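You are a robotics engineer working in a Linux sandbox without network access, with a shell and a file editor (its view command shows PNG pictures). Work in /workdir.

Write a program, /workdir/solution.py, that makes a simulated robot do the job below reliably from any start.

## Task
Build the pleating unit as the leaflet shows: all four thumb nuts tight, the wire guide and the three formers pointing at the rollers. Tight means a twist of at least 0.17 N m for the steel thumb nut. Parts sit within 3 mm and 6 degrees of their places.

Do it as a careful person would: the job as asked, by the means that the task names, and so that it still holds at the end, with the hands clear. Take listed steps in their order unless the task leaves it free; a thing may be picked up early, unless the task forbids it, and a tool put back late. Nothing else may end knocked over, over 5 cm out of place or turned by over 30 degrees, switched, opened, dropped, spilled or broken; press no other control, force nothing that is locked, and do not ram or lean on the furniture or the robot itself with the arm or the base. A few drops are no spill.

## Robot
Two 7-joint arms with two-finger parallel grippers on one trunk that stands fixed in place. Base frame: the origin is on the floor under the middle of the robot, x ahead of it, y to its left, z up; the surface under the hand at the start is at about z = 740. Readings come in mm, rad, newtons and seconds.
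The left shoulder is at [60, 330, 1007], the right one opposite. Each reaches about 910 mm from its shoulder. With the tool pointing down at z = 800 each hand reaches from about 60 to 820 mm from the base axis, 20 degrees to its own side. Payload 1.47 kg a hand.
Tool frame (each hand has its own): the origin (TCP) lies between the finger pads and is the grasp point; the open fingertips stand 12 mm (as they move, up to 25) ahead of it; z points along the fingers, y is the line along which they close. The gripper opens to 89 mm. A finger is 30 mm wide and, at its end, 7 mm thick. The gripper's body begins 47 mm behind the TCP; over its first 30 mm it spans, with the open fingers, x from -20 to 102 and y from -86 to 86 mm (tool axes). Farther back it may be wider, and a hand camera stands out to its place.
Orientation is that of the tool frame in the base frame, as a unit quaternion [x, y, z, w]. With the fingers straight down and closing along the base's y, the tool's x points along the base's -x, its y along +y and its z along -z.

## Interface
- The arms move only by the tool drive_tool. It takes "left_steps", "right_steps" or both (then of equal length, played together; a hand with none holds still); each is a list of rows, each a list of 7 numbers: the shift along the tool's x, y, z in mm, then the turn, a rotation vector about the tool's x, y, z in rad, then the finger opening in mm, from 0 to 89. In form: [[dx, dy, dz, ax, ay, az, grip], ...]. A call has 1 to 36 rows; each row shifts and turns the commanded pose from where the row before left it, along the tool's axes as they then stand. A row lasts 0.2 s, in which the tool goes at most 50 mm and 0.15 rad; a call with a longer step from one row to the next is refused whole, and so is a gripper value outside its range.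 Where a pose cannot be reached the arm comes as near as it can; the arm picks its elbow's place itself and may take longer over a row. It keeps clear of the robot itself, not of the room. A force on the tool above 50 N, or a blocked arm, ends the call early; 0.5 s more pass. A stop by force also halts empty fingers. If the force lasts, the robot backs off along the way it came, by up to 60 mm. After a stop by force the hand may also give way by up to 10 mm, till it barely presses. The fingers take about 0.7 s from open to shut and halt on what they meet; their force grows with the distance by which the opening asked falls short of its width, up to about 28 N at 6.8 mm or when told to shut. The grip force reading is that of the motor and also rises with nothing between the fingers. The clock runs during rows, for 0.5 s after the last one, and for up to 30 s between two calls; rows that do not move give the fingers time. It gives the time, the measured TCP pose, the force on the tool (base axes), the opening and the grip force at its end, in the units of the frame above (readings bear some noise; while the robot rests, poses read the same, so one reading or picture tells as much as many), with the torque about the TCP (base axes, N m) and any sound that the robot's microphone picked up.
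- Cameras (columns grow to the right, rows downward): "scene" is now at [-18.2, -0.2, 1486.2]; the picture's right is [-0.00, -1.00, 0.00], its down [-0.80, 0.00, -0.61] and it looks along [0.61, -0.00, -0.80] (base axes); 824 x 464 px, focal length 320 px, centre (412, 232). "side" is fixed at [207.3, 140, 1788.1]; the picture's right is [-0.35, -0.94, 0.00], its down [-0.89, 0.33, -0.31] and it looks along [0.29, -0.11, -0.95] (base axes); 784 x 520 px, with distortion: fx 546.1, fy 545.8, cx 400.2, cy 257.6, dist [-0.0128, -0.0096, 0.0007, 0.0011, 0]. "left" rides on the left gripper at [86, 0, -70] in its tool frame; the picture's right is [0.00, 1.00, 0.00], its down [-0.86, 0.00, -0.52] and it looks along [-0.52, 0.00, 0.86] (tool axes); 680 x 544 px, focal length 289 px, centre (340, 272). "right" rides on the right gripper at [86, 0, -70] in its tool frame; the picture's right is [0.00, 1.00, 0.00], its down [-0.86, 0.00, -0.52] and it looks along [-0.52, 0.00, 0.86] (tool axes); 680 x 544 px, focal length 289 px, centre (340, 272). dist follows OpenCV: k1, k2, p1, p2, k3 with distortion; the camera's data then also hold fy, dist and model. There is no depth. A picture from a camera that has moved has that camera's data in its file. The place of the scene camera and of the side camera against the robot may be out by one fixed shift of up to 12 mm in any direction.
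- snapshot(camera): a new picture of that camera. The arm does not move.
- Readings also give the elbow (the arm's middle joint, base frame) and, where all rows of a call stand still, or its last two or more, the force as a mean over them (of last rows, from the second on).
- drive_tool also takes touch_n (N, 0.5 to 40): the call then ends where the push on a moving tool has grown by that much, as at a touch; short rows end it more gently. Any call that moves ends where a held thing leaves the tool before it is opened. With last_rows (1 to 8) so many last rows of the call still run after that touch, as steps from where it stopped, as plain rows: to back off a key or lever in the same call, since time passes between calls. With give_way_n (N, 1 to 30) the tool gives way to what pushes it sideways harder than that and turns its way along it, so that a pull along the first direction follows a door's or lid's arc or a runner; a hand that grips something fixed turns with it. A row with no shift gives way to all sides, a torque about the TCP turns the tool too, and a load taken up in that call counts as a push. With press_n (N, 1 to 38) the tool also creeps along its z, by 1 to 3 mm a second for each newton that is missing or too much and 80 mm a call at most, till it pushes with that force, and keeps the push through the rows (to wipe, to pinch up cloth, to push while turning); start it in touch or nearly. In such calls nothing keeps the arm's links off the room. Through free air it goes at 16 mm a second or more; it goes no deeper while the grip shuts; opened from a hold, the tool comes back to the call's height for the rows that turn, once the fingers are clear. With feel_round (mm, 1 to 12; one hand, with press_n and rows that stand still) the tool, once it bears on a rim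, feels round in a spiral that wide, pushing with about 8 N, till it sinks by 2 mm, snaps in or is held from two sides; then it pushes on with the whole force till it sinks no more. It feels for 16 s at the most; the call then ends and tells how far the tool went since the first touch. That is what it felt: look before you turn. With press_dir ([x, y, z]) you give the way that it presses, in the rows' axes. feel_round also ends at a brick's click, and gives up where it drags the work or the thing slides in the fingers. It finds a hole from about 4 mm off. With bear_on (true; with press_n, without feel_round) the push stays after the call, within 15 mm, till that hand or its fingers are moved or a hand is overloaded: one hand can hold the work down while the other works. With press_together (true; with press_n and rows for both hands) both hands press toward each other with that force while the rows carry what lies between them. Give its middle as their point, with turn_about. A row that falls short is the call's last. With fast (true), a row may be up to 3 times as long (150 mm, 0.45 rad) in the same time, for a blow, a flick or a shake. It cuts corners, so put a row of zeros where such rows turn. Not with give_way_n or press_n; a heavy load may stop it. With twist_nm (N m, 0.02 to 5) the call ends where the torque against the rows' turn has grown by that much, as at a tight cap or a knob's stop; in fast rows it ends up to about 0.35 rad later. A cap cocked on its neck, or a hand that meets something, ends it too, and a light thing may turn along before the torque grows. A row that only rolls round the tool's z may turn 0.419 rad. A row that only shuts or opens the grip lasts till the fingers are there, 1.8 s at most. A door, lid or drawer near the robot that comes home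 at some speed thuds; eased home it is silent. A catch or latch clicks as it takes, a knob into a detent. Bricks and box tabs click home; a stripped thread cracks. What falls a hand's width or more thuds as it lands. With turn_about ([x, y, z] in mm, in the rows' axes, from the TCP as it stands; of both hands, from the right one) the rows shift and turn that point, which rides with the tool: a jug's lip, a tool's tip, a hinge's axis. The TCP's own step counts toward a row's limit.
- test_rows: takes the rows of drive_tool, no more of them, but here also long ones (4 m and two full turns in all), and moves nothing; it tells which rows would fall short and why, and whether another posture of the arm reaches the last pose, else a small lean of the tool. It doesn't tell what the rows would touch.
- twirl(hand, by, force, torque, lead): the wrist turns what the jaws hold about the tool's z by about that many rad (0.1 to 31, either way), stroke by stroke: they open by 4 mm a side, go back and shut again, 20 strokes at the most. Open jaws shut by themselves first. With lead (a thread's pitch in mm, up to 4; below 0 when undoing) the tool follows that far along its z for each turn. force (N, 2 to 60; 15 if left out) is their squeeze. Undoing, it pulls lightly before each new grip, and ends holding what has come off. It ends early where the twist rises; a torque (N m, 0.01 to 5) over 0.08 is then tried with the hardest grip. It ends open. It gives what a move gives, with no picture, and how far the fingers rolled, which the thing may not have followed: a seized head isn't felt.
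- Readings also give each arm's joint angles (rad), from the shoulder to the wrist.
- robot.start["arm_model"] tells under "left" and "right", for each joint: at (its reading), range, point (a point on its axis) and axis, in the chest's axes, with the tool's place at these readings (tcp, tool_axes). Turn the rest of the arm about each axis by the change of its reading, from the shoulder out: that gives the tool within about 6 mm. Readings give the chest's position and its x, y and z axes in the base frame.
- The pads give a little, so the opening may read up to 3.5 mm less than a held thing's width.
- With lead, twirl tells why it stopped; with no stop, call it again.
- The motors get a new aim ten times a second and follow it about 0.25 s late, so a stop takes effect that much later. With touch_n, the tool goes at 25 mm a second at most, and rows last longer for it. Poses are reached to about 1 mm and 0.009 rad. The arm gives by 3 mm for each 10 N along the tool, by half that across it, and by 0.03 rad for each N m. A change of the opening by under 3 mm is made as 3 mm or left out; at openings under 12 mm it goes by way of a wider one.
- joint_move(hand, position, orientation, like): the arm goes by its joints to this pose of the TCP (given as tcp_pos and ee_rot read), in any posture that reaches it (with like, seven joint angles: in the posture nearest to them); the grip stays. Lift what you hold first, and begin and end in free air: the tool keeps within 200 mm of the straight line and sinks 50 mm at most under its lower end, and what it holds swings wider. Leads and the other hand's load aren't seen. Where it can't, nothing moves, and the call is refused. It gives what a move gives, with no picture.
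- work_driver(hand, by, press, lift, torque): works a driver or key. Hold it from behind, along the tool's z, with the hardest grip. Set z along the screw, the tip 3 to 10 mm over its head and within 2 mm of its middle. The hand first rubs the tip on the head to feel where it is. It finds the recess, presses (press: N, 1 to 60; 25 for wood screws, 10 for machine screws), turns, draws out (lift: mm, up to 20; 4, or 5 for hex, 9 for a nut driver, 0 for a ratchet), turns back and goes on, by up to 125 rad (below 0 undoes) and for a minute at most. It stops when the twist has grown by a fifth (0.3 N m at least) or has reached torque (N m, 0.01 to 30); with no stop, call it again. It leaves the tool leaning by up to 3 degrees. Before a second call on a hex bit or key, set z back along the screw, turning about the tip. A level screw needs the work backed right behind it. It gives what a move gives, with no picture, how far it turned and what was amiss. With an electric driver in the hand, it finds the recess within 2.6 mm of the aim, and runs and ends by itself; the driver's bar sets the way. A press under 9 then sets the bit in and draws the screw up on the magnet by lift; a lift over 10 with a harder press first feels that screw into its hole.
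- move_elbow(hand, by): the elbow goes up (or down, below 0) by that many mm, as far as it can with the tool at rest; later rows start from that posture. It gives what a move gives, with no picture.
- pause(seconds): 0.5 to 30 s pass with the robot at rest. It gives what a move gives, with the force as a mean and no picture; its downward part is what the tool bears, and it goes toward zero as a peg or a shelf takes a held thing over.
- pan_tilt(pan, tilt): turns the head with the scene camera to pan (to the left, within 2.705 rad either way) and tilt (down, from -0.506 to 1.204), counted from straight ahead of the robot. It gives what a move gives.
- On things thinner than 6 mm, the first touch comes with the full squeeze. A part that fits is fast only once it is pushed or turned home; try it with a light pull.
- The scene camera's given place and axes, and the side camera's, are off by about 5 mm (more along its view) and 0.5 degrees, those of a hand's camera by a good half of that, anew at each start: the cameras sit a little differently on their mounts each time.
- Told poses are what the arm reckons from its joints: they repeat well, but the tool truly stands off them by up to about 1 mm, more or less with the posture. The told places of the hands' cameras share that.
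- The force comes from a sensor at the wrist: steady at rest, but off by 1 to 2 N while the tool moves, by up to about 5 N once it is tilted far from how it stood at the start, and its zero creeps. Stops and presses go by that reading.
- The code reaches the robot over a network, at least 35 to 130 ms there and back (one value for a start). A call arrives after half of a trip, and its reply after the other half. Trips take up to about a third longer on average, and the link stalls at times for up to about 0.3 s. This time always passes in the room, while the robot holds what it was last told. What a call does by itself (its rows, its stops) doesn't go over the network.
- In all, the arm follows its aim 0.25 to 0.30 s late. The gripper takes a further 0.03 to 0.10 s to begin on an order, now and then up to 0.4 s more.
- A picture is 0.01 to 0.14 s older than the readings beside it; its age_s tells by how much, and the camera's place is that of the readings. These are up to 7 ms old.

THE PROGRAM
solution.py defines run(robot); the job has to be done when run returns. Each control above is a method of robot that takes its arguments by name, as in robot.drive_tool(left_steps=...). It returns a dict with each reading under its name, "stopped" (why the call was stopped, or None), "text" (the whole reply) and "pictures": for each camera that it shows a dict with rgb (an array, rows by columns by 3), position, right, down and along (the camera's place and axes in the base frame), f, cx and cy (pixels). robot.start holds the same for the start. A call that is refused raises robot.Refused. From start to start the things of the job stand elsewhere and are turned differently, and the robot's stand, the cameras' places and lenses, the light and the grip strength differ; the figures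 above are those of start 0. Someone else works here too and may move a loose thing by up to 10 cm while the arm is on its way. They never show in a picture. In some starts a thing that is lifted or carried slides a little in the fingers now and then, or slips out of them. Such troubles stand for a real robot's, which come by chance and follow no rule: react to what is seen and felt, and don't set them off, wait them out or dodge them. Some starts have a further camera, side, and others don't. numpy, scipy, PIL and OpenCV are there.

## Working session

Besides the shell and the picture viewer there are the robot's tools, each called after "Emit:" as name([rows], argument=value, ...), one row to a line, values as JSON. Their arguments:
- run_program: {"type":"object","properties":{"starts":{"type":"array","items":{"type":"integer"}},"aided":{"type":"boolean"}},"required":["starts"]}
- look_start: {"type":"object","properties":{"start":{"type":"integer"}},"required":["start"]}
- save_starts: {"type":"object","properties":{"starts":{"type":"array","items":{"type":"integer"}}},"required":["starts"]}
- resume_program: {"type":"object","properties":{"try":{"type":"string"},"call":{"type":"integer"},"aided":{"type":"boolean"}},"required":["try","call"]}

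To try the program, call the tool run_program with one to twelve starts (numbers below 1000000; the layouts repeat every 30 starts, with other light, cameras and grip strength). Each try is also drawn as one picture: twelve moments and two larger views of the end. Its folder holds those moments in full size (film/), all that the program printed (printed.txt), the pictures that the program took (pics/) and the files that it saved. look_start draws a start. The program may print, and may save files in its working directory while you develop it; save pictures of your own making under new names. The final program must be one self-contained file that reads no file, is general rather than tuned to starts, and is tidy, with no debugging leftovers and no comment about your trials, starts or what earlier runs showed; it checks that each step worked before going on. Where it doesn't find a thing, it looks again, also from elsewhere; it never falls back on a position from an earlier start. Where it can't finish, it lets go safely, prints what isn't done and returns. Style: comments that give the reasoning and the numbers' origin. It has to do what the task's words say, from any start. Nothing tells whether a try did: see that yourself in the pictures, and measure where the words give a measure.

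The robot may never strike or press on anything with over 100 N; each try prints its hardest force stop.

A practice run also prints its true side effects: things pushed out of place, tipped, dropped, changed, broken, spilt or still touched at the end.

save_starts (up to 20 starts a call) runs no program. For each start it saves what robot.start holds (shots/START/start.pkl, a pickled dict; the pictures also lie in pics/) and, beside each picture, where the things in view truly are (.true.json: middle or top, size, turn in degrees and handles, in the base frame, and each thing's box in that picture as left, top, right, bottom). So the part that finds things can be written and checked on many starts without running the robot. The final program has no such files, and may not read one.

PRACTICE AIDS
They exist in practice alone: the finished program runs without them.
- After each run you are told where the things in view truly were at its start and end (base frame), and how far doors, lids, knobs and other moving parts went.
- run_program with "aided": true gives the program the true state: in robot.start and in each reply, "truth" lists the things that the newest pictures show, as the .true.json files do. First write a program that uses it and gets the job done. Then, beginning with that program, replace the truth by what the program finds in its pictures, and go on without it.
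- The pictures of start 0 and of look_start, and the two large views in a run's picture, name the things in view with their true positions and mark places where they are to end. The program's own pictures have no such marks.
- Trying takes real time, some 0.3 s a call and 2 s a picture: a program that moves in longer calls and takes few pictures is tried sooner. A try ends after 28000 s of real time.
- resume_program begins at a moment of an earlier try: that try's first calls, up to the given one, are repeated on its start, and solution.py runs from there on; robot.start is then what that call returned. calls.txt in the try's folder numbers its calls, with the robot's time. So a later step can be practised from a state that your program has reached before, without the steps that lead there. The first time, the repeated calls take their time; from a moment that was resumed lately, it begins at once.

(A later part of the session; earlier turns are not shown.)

View /workdir/tmp/a.png

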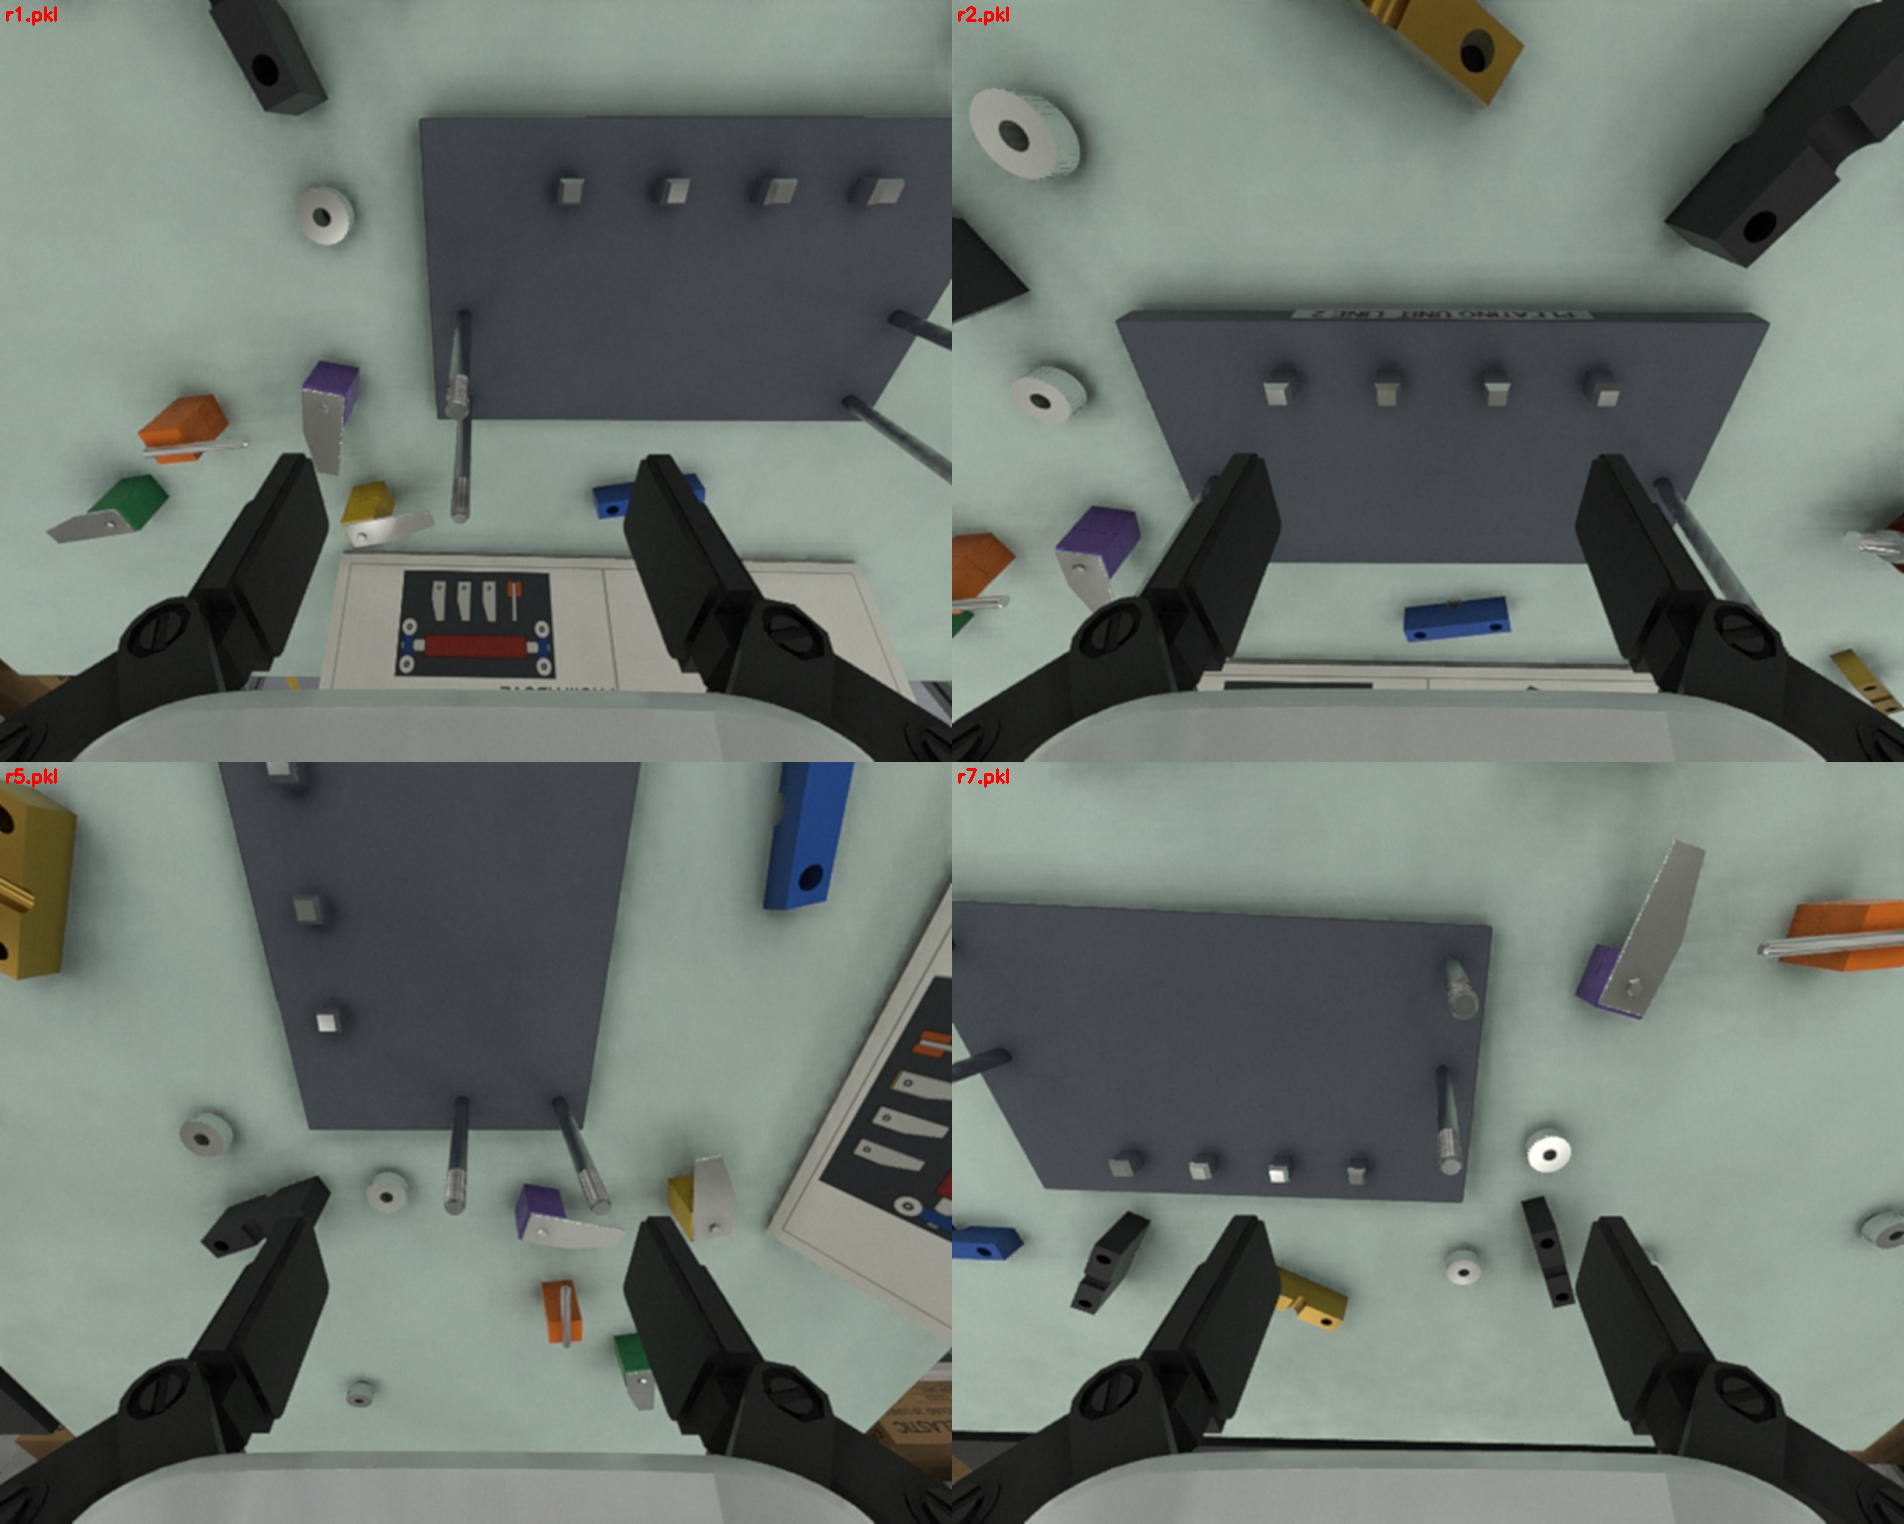

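View /workdir/tmp/b.png

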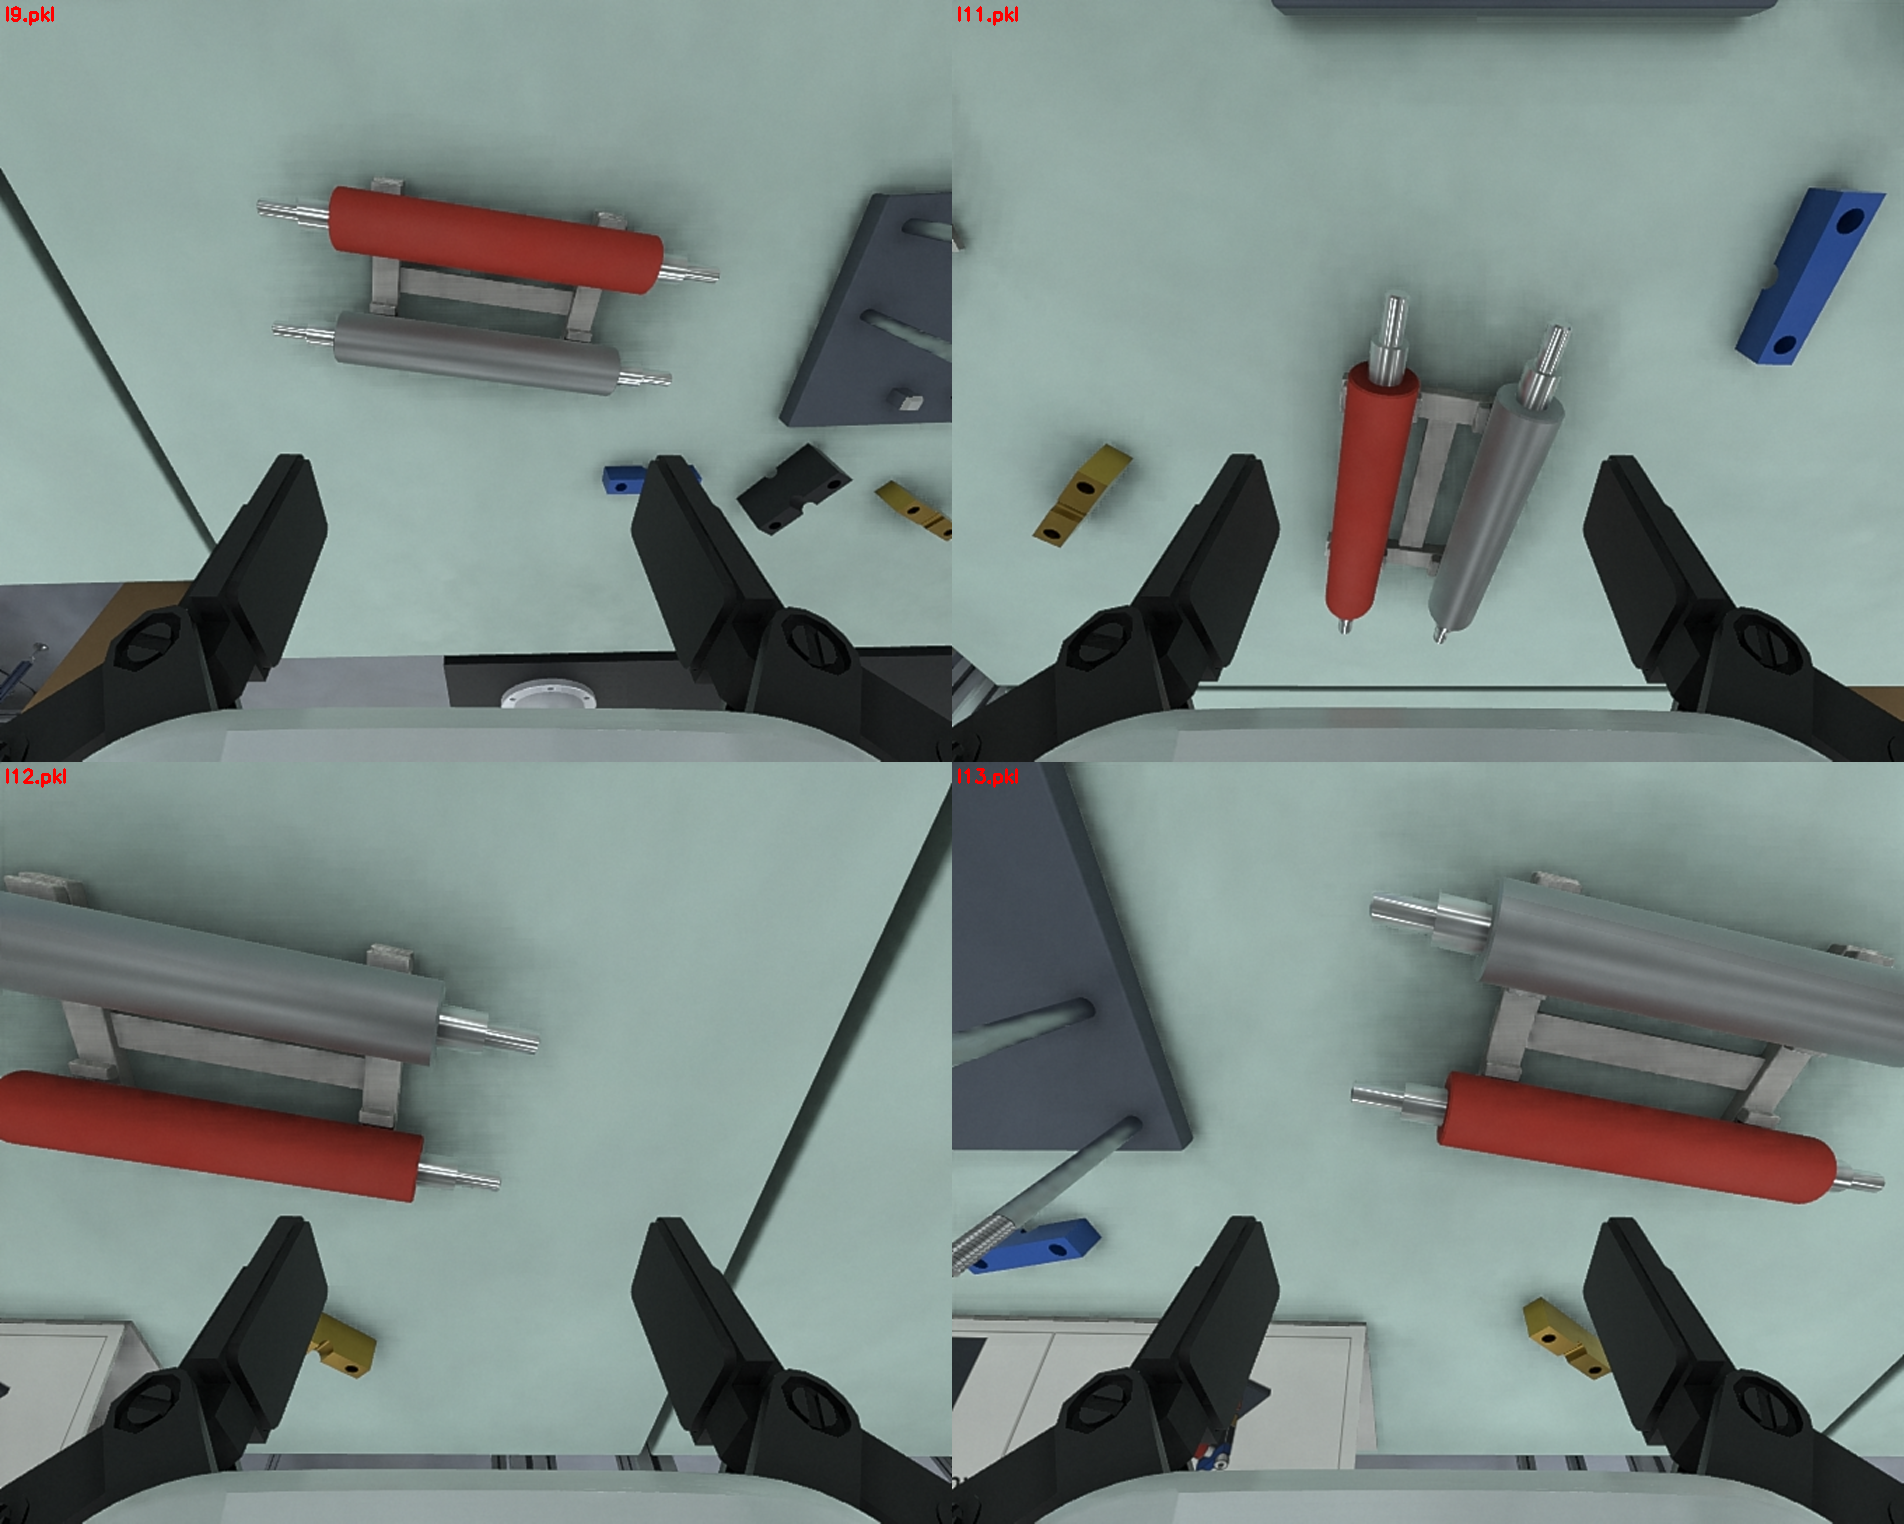

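View /workdir/tmp/c.png

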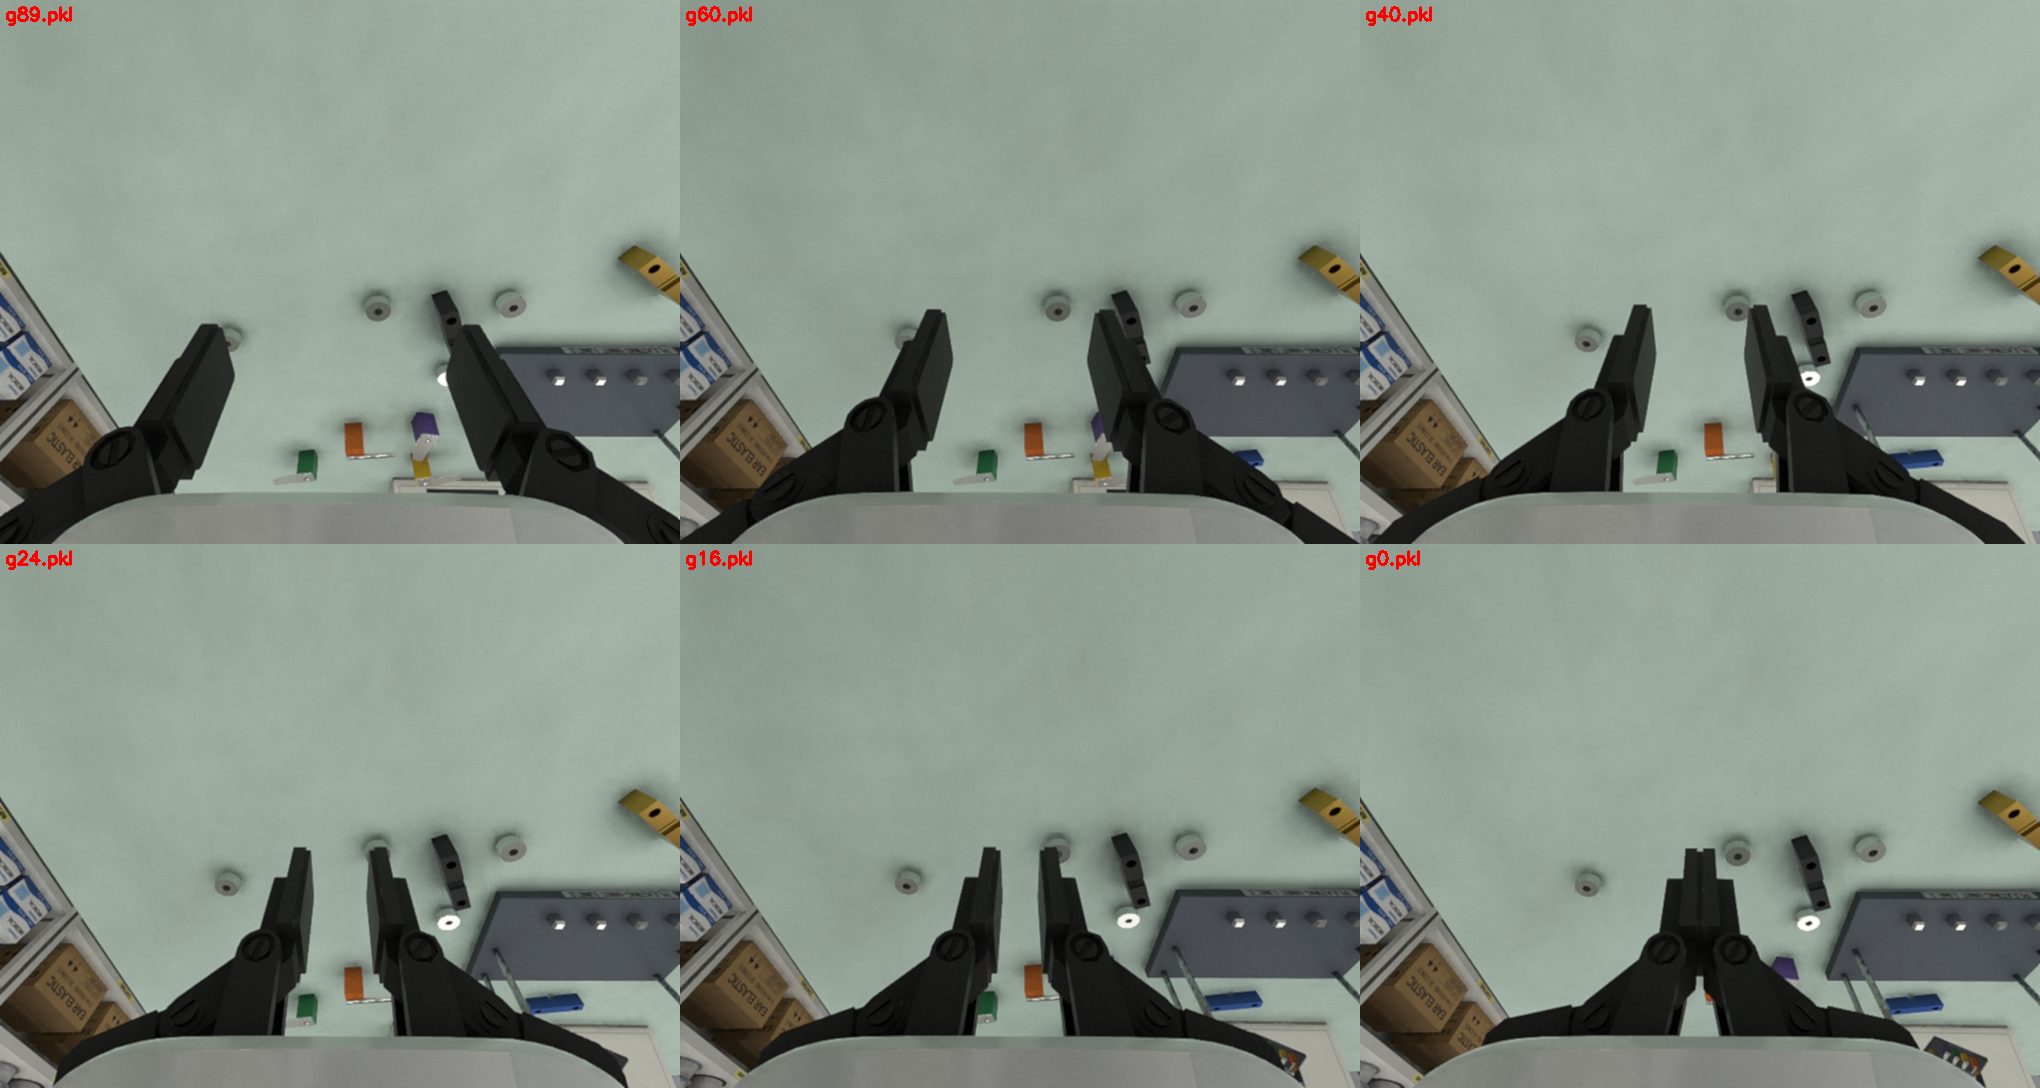

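```bash
cd /workdir; cat > dev/meas.py <<'E'
import numpy as np, cv2, pickle, glob
from scipy.spatial.transform import Rotation as Rot
from scipy.optimize import least_squares
np.set_printoptions(suppress=True,precision=3,linewidth=200)
def load(f):
    d=pickle.load(open(f,'rb')); p=d['pic']
    R=np.array([p['right'],p['down'],p['along']]).T
    u,s,vt=np.linalg.svd(R); R=u@vt
    img=p['rgb'].astype(np.float32)
    return dict(R=R,t=np.array(p['position'],float),f=p['f'],c=np.array([p['cx']-.5,p['cy']-.5]),img=img,cam=d['cam'],state=d['state'],name=f,truth=d.get('truth'))
def cam(v,m=np.zeros(6),dv=np.zeros(6)):
    return Rot.from_rotvec(dv[3:]).as_matrix()@v['R']@Rot.from_rotvec(m[3:]).as_matrix(), v['t']+v['R']@m[:3]+dv[:3]
def proj(v,C,P):
    q=(P-C[1])@C[0]
    return q[...,:2]/q[...,2:]*v['f']+v['c']
def ray(v,C,uv):
    uv=np.asarray(uv,float); d=np.concatenate([(uv-v['c'])/v['f'],np.ones(uv.shape[:-1]+(1,))],-1)@C[0].T
    return d
def plane(v,C,uv,z):
    d=ray(v,C,uv); return C[1]+d*((z-C[1][2])/d[...,2:])
def search(img,uv,n,K,sig=None):
    s=np.arange(-K-1,K+1.01,.5); t=np.stack([-n[:,1],n[:,0]],1)
    acc=0
    for o in(-1,0,1):
        q=(uv+o*t)[:,None]+s[None,:,None]*n[:,None]
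        acc=acc+cv2.remap(img,q[...,0].astype(np.float32),q[...,1].astype(np.float32),cv2.INTER_LINEAR,borderMode=cv2.BORDER_REPLICATE)
    acc=acc.reshape(len(uv),len(s),-1)/3
    g=np.linalg.norm(acc[:,2:]-acc[:,:-2],axis=2); s=s[1:-1]
    w=g*np.exp(-.5*(s/(sig or K))**2)
    i=np.clip(w.argmax(1),2,len(s)-3); r=np.arange(len(uv))
    a,b,c=g[r,i-2],g[r,i],g[r,i+2]
    off=s[i]+np.clip(.5*(a-c)/np.minimum(a-2*b+c,-1e-6),-.6,.6)
    return off,b
def fingermask(v):
    m=(v['img'].max(2)<0).astype(np.uint8)
    for sgn in(-1,1):
        pts=np.array([[-122,312],[-148,312],[-185,385],[-340,480],[-340,544],[0,544],[0,475],[-135,475],[-92,380]],float)
        pts[:,0]=340+sgn*pts[:,0]; cv2.fillPoly(m,[pts.astype(np.int32)],1)
    return m
def Rz(a): return Rot.from_euler('z',a).as_matrix()
E
cat > tmp/plate.py <<'E'
import sys; sys.path.insert(0,'dev')
from meas import *
V=[load(f) for f in sorted(glob.glob('runs/005_start21/r?.pkl'))+sorted(glob.glob('runs/005_start21/l[0-8].pkl'))]
v=V[1];print(plane(v,cam(v),np.array([[420,118],[437,418]])/1.4,752))
v=V[2];print(plane(v,cam(v),np.array([[1117-952,322],[1768-952,323]])/1.4,752))
def sil(g,C,N=24):
    x,y,a,W,L,H=g
    R=Rz(a); c=np.array([x,y,740.]); cl=R.T@(C[1]-c)
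    P=[];T=[]
    s=np.linspace(-.47,.47,N)
    for ax,sg in((0,1),(0,-1),(1,1),(1,-1)):
        half=(W,L)[ax]/2; z=0 if cl[ax]*sg>half else H
        p=np.zeros((N,3)); p[:,ax]=sg*half; p[:,1-ax]=s*(W,L)[1-ax]; p[:,2]=z
        t=np.zeros((N,3)); t[:,1-ax]=1
        P.append(p);T.append(t)
    return np.vstack(P)@R.T+c,np.vstack(T)@R.T
def unpack(x): return x[:6],{'right':x[6:12],'left':x[12:18]},x[18:].reshape(-1,6)
x=np.r_[603,48,0.0,140,230,12,np.zeros(12),np.zeros(6*len(V))]
for K in(14,10,6,3,2,2):
    g,m,dv=unpack(x); obs=[]
    for v,d in zip(V,dv):
        C=cam(v,m[v['cam']],d); P,T=sil(g,C); uv=proj(v,C,P); t=proj(v,C,P+T*.1)-uv; t/=np.linalg.norm(t,axis=1)[:,None]; n=np.stack([t[:,1],-t[:,0]],1)
        off,st=search(v['img'],uv,n,K)
        ok=(uv[:,0]>5)&(uv[:,0]<675)&(uv[:,1]>5)&(uv[:,1]<539)&(st>12)
        ui=np.clip(uv,0,[679,543]).astype(int); ok&=fingermask(v)[ui[:,1],ui[:,0]]==0
        obs.append((uv+off[:,None]*n,n,ok,C))
    def res(x,sp=False):
        g,m,dv=unpack(x); r=[]
        for v,d,(q,n,ok,C0) in zip(V,dv,obs):
            C=cam(v,m[v['cam']],d); P,T=sil(g,C0); r.append((((proj(v,C,P)-q)*n).sum(1))[ok])
        if sp: return r
        return np.concatenate(r+[(dv/[.4,.4,.4,.001,.001,.001]).ravel()*.3])
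    x=least_squares(res,x,loss='soft_l1' if K>3 else 'cauchy',f_scale=.3,x_scale='jac').x
    g,m,dv=unpack(x); print(K,g,m,np.median(np.abs(np.concatenate(res(x,True)))))
print(dv*[1,1,1,1e3,1e3,1e3])
pickle.dump((g,m,{v['name']:d for v,d in zip(V,dv)}),open('tmp/cal21.pkl','wb'))
E
time python3 tmp/plate.py
```

```text
[[526.069 -79.116 752.   ]
 [678.492 -79.523 752.   ]]
[[526.185 -77.798 752.   ]
 [525.927 177.346 752.   ]]
14 [602.905  49.539   0.016 151.256 239.28   -3.706] {'right': array([  2.341, -11.063,  15.145,   0.003,   0.006,  -0.016]), 'left': array([-0.065, -5.823, 21.417,  0.014,  0.006, -0.015])} 0.17697888193266825
10 [602.247  49.497   0.013 150.969 239.864  -5.118] {'right': array([  1.817, -14.748,  15.632,  -0.001,   0.   ,  -0.014]), 'left': array([  0.328, -10.826,  23.839,   0.001,   0.004,  -0.013])} 0.1778473859046322
6 [602.032  49.656   0.008 150.785 240.52   -7.305] {'right': array([  1.682, -15.257,  18.079,  -0.001,  -0.001,  -0.01 ]), 'left': array([ -0.091, -12.649,  26.343,  -0.001,   0.004,  -0.008])} 0.14735911386369077
3 [601.932  48.774   0.001 154.366 246.487 -11.048] {'right': array([  1.436, -17.423,  15.398,   0.   ,  -0.006,  -0.004]), 'left': array([ -0.073, -12.507,  24.213,  -0.002,  -0.001,  -0.002])} 0.0802299396116207
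2 [602.124  48.797  -0.001 154.54  246.605 -12.816] {'right': array([  1.547, -18.175,  16.739,   0.001,  -0.006,  -0.002]), 'left': array([ -0.067, -13.482,  25.246,  -0.001,  -0.002,  -0.   ])} 0.07003397451213149
2 [602.212  49.075  -0.001 154.735 246.893 -15.042] {'right': array([  1.531, -19.453,  18.217,   0.001,  -0.006,  -0.001]), 'left': array([ -0.395, -14.549,  26.834,  -0.001,  -0.001,  -0.   ])} 0.07349127482015846
[[ -5.647   0.018 -16.982   0.259 -62.637  -1.528]
 [ -8.424  -7.695  20.6     0.277   0.075  -0.336]
 [ 16.338  -0.106  -6.633   1.035   0.424   0.095]
 [  0.233   0.002  -0.312   0.096  -0.12   -0.541]
 [  0.139   0.364  -0.117   0.231   0.124   0.409]
 [ -0.188 -20.439   0.112  -0.365   0.314  -0.367]
 [ -5.34   -5.731   0.261   0.044   0.194   0.82 ]
 [ -7.246  -6.059  -0.035   1.653  -2.605   0.117]
 [ -5.366  -5.493  -0.008   0.158   0.151   0.301]
 [  0.112   0.201   0.086   0.596  -0.005   0.196]
 [  0.057   4.478  -2.327   0.374   0.316  -0.454]
 [ -1.249   5.365  -0.096   0.64    0.429   0.607]
 [  8.11   -0.164  -6.929   0.008   0.334   0.109]
 [ -0.175  -7.56    0.396   0.163   0.171  -0.236]
 [ -0.058  -6.776   0.11    0.109  -0.272   0.2  ]
 [  0.301  13.677   0.099   0.492  -0.239   0.259]
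 [ -0.037  -4.948  -0.064   0.29   -0.013  -0.298]
 [ -0.055   4.265  -0.802   5.488   0.34   -0.574]
 [ 11.337  -0.068  23.177   0.048  -0.021   0.36 ]]
real	0m30.519s
user	0m52.211s
sys	0m0.104s
```

```bash
cd /workdir; python3 - <<'E'
s=open('tmp/plate.py').read()
s=s.replace("603,48,0.0,140,230,12","602.5,49.5,0.0,152,255,12")
s=s.replace("return np.concatenate(r+[","r=np.concatenate(r); sc=max(.3,K/6); r=np.sign(r)*sc*np.sqrt(np.log1p((r/sc)**2))\n        return np.concatenate([r,np.concatenate(list(m.values()))/np.tile([4,4,4,.008,.008,.008],2)*.3]+[")
s=s.replace("loss='soft_l1' if K>3 else 'cauchy',f_scale=.3,","max_nfev=12,")
open('tmp/plate.py','w').write(s)
E
time python3 tmp/plate.py
```

```text
[[526.069 -79.116 752.   ]
 [678.492 -79.523 752.   ]]
[[526.185 -77.798 752.   ]
 [525.927 177.346 752.   ]]
14 [602.187  49.033  -0.004 154.874 259.549   8.575] {'right': array([ 0.756, -2.045,  0.759,  0.   , -0.006,  0.002]), 'left': array([-0.372, -2.791,  5.936, -0.   , -0.004,  0.002])} 0.14431985063101224
10 [602.19   49.022  -0.004 154.835 259.543   9.311] {'right': array([ 0.782, -1.769,  0.119,  0.   , -0.006,  0.002]), 'left': array([-0.273, -2.496,  5.314, -0.001, -0.005,  0.002])} 0.08860434080647306
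6 [602.211  49.007  -0.005 154.765 259.438   9.845] {'right': array([ 0.77 , -1.559, -0.264, -0.   , -0.006,  0.002]), 'left': array([-0.254, -2.347,  4.898, -0.001, -0.005,  0.002])} 0.0796952799763963
3 [602.248  48.997  -0.004 154.699 259.407  10.257] {'right': array([ 0.769, -1.439, -0.636, -0.   , -0.006,  0.002]), 'left': array([-0.278, -2.105,  4.598, -0.001, -0.005,  0.002])} 0.06875311831667505
2 [602.287  48.961  -0.004 154.606 259.359  10.489] {'right': array([ 0.798, -1.325, -0.781, -0.   , -0.006,  0.002]), 'left': array([-0.319, -2.03 ,  4.477, -0.001, -0.005,  0.002])} 0.06390929368351748
2 [602.279  48.97   -0.004 154.601 259.359  10.405] {'right': array([ 0.774, -1.369, -0.707, -0.   , -0.006,  0.002]), 'left': array([-0.26 , -1.995,  4.578, -0.001, -0.005,  0.002])} 0.059464384082260284
[[ 0.123  0.04   0.218  0.25  -0.641 -0.066]
 [ 0.422 -0.184 -0.201  0.213 -0.065 -0.31 ]
 [ 0.698 -0.005 -0.15   0.375  0.506  0.277]
 [ 0.469 -0.121 -0.158  1.016 -0.32  -0.074]
 [ 0.329  0.035 -0.366  0.167 -0.172 -0.018]
 [ 0.142 -0.133 -0.026 -0.588 -0.028 -0.682]
 [ 0.275  0.099  0.216  0.589 -0.638  0.073]
 [ 0.06   0.233  0.225  0.042  0.485  0.689]
 [ 0.52   0.361 -0.015  0.75  -0.453  0.024]
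 [ 0.195 -0.571  0.26   1.064  0.065  0.023]
 [-0.802  0.063  0.317  0.473  0.815 -0.619]
 [ 0.017 -0.382 -0.291  0.956  0.129 -0.206]
 [-0.576 -0.046 -0.029  0.397  1.458  0.245]
 [-0.413  0.143  0.034 -0.017  0.504 -0.609]
 [-0.442  0.232 -0.008  0.468  0.42   0.176]
 [ 0.134 -0.172 -0.015  0.337 -0.054  0.544]
 [-0.597  0.381 -0.013  0.849  0.681  0.009]
 [ 0.019 -0.39  -0.289  1.182  0.37   0.203]
 [-0.57   0.415  0.238  0.783  0.463  0.191]]
real	0m11.406s
user	0m18.289s
sys	0m0.108s
```

```bash
cd /workdir; cat > tmp/z.py <<'E'
import sys; sys.path.insert(0,'dev')
from meas import *
g,m,DV=pickle.load(open('tmp/cal21.pkl','rb'))
def get(n):
    v=load(f'runs/005_start21/{n}.pkl'); return v,cam(v,m[v['cam']],DV.get(v['name'],np.zeros(6)))
c=np.array([g[0],g[1],740]);R=Rz(g[2])
def tri(obs):
    A=np.zeros((3,3));b=np.zeros(3)
    for n,uv in obs:
        v,C=get(n); d=ray(v,C,uv); d/=np.linalg.norm(d); M=np.eye(3)-np.outer(d,d); A+=M; b+=M@C[1]
    return R.T@(np.linalg.solve(A,b)-c)
if __name__=='__main__':
    f=lambda x,y:np.array([x%952,y%762])/1.4
    A=tri([('r1',f(457,408)),('r5',f(454,1205)),('r7',f(1451,1166))]);B=tri([('r1',f(460,514)),('r5',f(601,1206)),('r7',f(1464,1004))])
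    Pg=tri([('r1',f(571,192)),('r2',f(1277,398)),('r5',f(327,1022)),('r7',f(1357,1178))])
    print(A,B,Pg)
    ims=[]
    for n,P in[('r1',A),('r5',A),('r7',B),('l1',A*[1,-1,1]),('l5',A*[1,-1,1]),('l7',B*[1,-1,1]),('r1',Pg),('r2',Pg),('r8',Pg),('l2',Pg),('l3',Pg),('l8',Pg)]:
        v,C=get(n); u=proj(v,C,R@P+c).astype(int); 
        ims.append(cv2.resize(cv2.getRectSubPix(v['img'],(50,50),tuple(map(float,u))),None,fx=8,fy=8,interpolation=cv2.INTER_CUBIC)[:,:,::-1])
    cv2.imwrite('tmp/a.png',np.vstack([np.hstack(ims[i:i+4]) for i in(0,4,8)])*1.4)
E
python3 tmp/z.py
```

```text
[   9.046 -111.721   96.919] [  61.76  -111.725   96.856] [-50.187 -66.018  24.685][ WARN:0@0.260] global loadsave.cpp:1063 imwrite_ Unsupported depth image for selected encoder is fallbacked to CV_8U.
```

View /workdir/tmp/a.png

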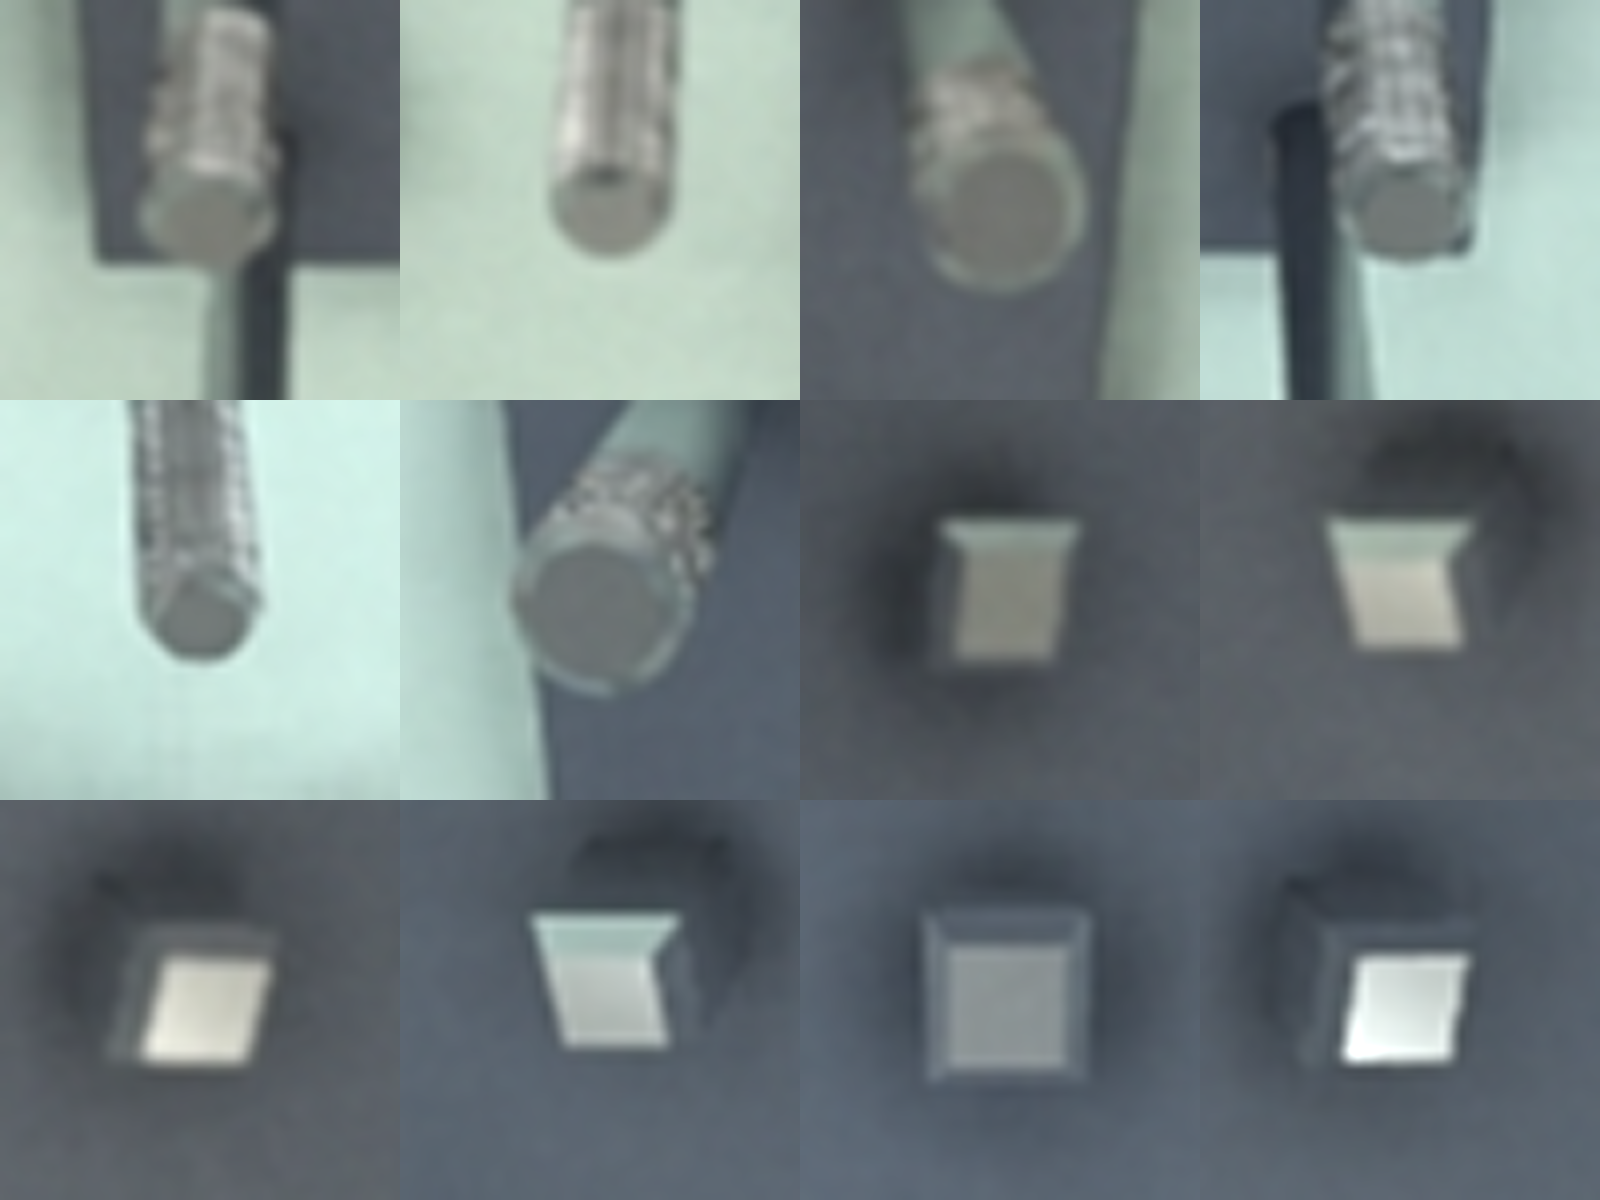

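```bash
cd /workdir; cat > tmp/fitg.py <<'E'
import sys; sys.path.insert(0,'dev'); sys.path.insert(0,'tmp')
from z import *
ALL=[get(n) for n in [f'r{i}' for i in range(10)]+[f'l{i}' for i in range(15)]]
def fit(model,x,views=ALL,Ks=(4,3,2,1.5,1.5),thr=5,show=None,maxd=400):
    x=np.array(x,float)
    for K in Ks:
        obs=[]; x0=x.copy()
        for v,C in views:
            P,T=model(x,C,x0)
            if len(P)==0 or np.linalg.norm(P.mean(0)-C[1])>maxd or (((P-C[1])@C[0])[:,2]<20).any(): continue
            uv=proj(v,C,P); t=proj(v,C,P+T*.1)-uv; t/=np.linalg.norm(t,axis=1)[:,None]+1e-9; n=np.stack([t[:,1],-t[:,0]],1)
            off,st=search(v['img'],uv,n,K)
            ok=(uv[:,0]>5)&(uv[:,0]<675)&(uv[:,1]>5)&(uv[:,1]<539)&(st>thr)
            ui=np.clip(uv,0,[679,543]).astype(int); ok&=fingermask(v)[ui[:,1],ui[:,0]]==0
            if ok.sum()>3: obs.append((v,C,uv+off[:,None]*n,n,ok))
        def res(x):
            r=np.concatenate([(((proj(v,C,model(x,C,x0)[0])-q)*n).sum(1))[ok] for v,C,q,n,ok in obs])
            sc=max(.3,K/5); return np.r_[np.sign(r)*sc*np.sqrt(np.log1p((r/sc)**2)),(x-x0)*.02]
        x=least_squares(res,x,x_scale='jac',max_nfev=10).x
    print(x,len(obs),'med',np.median(np.abs(res(x))).round(3))
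    if show:
        ims=[]
        obs.sort(key=lambda o:np.linalg.norm(model(x,o[1],x)[0].mean(0)-o[1][1])/ (o[4].mean()+.01))
        for v,C,q,n,ok in obs[:show[1]]:
            uv=proj(v,C,model(x,C,x)[0]); u=(uv.max(0)+uv.min(0))/2; w=int(np.ptp(uv,axis=0).max()*1.3+8); s=400/w
            im=cv2.resize(cv2.getRectSubPix(v['img'],(w,w),tuple(map(float,u))),(400,400),interpolation=cv2.INTER_CUBIC)[:,:,::-1]*1.4
            im=np.clip(im,0,255).astype(np.uint8)
            for p in (uv-u)*s+199.5: cv2.circle(im,tuple(map(int,np.round(p))),1,(0,0,255),-1)
            ims.append(im)
        while len(ims)<show[1]: ims.append(np.zeros((400,400,3),np.uint8))
        show[0].append(np.hstack(ims))
    return x
def circ(c,r,N=24,e1=np.array([1.,0,0]),e2=np.array([0,1.,0])):
    a=np.arange(N)[:,None]*2*np.pi/N
    return c+r*(np.cos(a)*e1+np.sin(a)*e2),-np.sin(a)*e1+np.cos(a)*e2
def seg(a,b,N=6):
    a=np.array(a,float);b=np.array(b,float); s=(np.arange(N)[:,None]+1)/(N+1)
    return a+s*(b-a),np.tile((b-a)/np.linalg.norm(b-a),(N,1))
def poly(pts,N=6): return cat([seg(pts[i],pts[(i+1)%len(pts)],N) for i in range(len(pts))])
def cat(L): return np.vstack([l[0] for l in L]),np.vstack([l[1] for l in L])
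def cyl(a,b,r,eye,N=8):
    a=np.array(a,float);b=np.array(b,float); u=(b-a)/np.linalg.norm(b-a); e=eye-a; e=e-u*(e@u); d=np.linalg.norm(e); e/=d; w=np.cross(u,e)
    k=r/d
    return cat([seg(a+o,b+o,N) for o in (r*(k*e+s*np.sqrt(1-k*k)*w) for s in(1,-1))])
def box(lo,hi,eye,N=5,top=True):
    L=[]
    for ax in range(3):
        i,j=(ax+1)%3,(ax+2)%3
        for si in(0,1):
            for sj in(0,1):
                a=np.array(lo,float);b=a.copy();b[ax]=hi[ax]
                a[i]=b[i]=(lo,hi)[si][i];a[j]=b[j]=(lo,hi)[sj][j]
                vi=(eye[i]-a[i])*(2*si-1)>0; vj=(eye[j]-a[j])*(2*sj-1)>0
                L.append((seg(a,b,N),vi or vj))
    return L
def W(PT,R,c): return PT[0]@R.T+c,PT[1]@R.T
if __name__=='__main__':
    out=[]
    for sx,sy in((9.5,-112),(61.5,-112),(9.5,112),(61.5,112)):
        def stud(x,C,x0):
            e=R.T@(C[1]-c)
            return W(cat([circ(np.array([x[0],x[1],x[2]]),x[3]),cyl([x[0],x[1],25],[x[0],x[1],78],x[4],e,12),cyl([x[0],x[1],84],[x[0],x[1],95],x[5],e,6)]),R,c)
        fit(stud,[sx,sy,97,3,4,4],show=(out,4) if sy<0 and sx<20 else None,maxd=260)
    for y in(-66,-22,22,66):
        def peg(x,C,x0):
            return W(poly([[x[0]+a*x[3],x[1]+b*x[3],x[2]] for a,b in((1,1),(1,-1),(-1,-1),(-1,1))]),R,c)
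        fit(peg,[-50,y,25,3.5],Ks=(2,1.5,1.5,1),show=(out,4) if y==-66 else None,maxd=260)
    T=get('r1')[0]['truth']
    T=eval(open('runs/004_start21/printed.txt').readline())
    for t in T:
        print(t['name'],t['centre'],np.radians(t['yaw']).round(3))
        if 'saddle' in t['name']:
            def sad(x,C,x0):
                Rr=Rz(x[2]);cc=np.array([x[0],x[1],740]); e=Rz(x0[2]).T@(C[1]-[x0[0],x0[1],740])
                b0=box([-x0[3]/2,-x0[4]/2,0],[x0[3]/2,x0[4]/2,x0[5]],e); b=box([-x[3]/2,-x[4]/2,0],[x[3]/2,x[4]/2,x[5]],e)
                return W(cat([s for (s,_),(_,v) in zip(b,b0) if v]+[circ(np.array([0,s*x[6],x[5]]),x[7],16) for s in(1,-1)]),Rr,cc)
            fit(sad,[*t['centre'][:2],np.radians(t['yaw']),16,72,t['size'][2],26,4.5],show=(out,4) if t['centre'][0] in(429,488) else None,maxd=330)
        if 'nut' in t['name']:
            def nut(x,C,x0):
                return cat([circ(np.array([x[0],x[1],740+x[2]]),x[3]),circ(np.array([x[0],x[1],740+x[2]]),x[4],12)])
            fit(nut,[*t['centre'][:2],14,12,4],Ks=(3,2,1.5,1.5),show=(out,4) if t['centre'][0]==564 else None,maxd=300)
    cv2.imwrite('tmp/a.png',np.vstack(out))
E
time python3 tmp/fitg.py
```

```text
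[   9.564 -111.823   97.311    3.745    3.853    3.958] 15 med 0.2
[  61.706 -111.866   97.453    3.809    3.824    3.838] 9 med 0.286
[  9.543 112.159  97.111   3.801   3.853   3.933] 14 med 0.185
[ 61.542 112.023  97.286   3.801   3.877   3.981] 7 med 0.121
[-50.475 -65.821  25.164   3.657] 12 med 0.113
[-50.433 -21.882  25.072   3.616] 15 med 0.084
[-50.417  22.148  25.075   3.619] 14 med 0.082
[-50.408  66.099  25.041   3.629] 11 med 0.058
gold saddle [834.0, 395.0, 751.0] 2.374
[834.565 393.109   2.372  15.933  71.717  19.336  25.962   4.271] 4 med 0.186
gold saddle [429.0, 36.0, 751.0] 2.566
[429.042  35.398   2.563  15.99   71.836  19.041  25.985   4.392] 13 med 0.184
bare metal roller [600.0, 402.0, 764.0] -1.763
black saddle [464.0, 159.0, 756.0] -2.147
[464.565 158.731  -2.148  15.811  71.99   29.353  25.936   4.482] 13 med 0.127
black saddle [488.0, -141.0, 756.0] 1.955
[ 486.455 -141.523    1.952   15.698   72.057   29.516   26.076    4.402] 11 med 0.213
red rubber roller [667.0, 389.0, 764.0] -1.763
blue saddle [472.0, 267.0, 748.0] 3.124
[472.708 266.963   3.123  15.708  72.066  12.969  26.009   4.374] 6 med 0.14
blue saddle [750.0, 65.0, 748.0] 0.209
[749.62   63.161   0.203  15.893  71.847  13.162  26.031   4.365] 11 med 0.137
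orange wire guide [681.0, -212.0, 761.0] 0.122
yellow pleat former [753.0, -112.0, 758.0] 0.244
green pleat former [756.0, -316.0, 756.0] -2.932
purple pleat former [678.0, -144.0, 755.0] -1.78
steel thumb nut [564.0, -127.0, 747.0] -1.361
[ 562.917 -128.099   11.134   12.12     4.029] 8 med 0.157
steel thumb nut [463.0, -85.0, 747.0] 0.244
[462.324 -86.178  10.842  12.083   4.164] 8 med 0.146
steel thumb nut [468.0, -214.0, 747.0] 2.793Traceback (most recent call last):
  File "/workdir/tmp/fitg.py", line 81, in <module>
    fit(nut,[*t['centre'][:2],14,12,4],Ks=(3,2,1.5,1.5),show=(out,4) if t['centre'][0]==564 else None,maxd=300)
    ~~~^^^^^^^^^^^^^^^^^^^^^^^^^^^^^^^^^^^^^^^^^^^^^^^^^^^^^^^^^^^^^^^^^^^^^^^^^^^^^^^^^^^^^^^^^^^^^^^^^^^^^^^^
  File "/workdir/tmp/fitg.py", line 19, in fit
    x=least_squares(res,x,x_scale='jac',max_nfev=10).x
      ~~~~~~~~~~~~~^^^^^^^^^^^^^^^^^^^^^^^^^^^^^^^^^
    return func(*args, **kwargs)
    vector_fun = VectorFunction(
        fun_wrapped,
    ...<6 lines>...
        workers=workers
    )
    self._update_fun()
    ~~~~~~~~~~~~~~~~^^
    self.f = self.fun_wrapped(xp_copy(self.x))
             ~~~~~~~~~~~~~~~~^^^^^^^^^^^^^^^^^
    return np.atleast_1d(self.fun(x))
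                         ~~~~~~~~^^^
    return self.f(x, *self.args, **self.kwargs)
           ~~~~~~^^^^^^^^^^^^^^^^^^^^^^^^^^^^^^
  File "/workdir/tmp/fitg.py", line 17, in res
    r=np.concatenate([(((proj(v,C,model(x,C,x0)[0])-q)*n).sum(1))[ok] for v,C,q,n,ok in obs])
ValueError: need at least one array to concatenate

real	0m26.349s
user	0m26.414s
sys	0m0.116s
```

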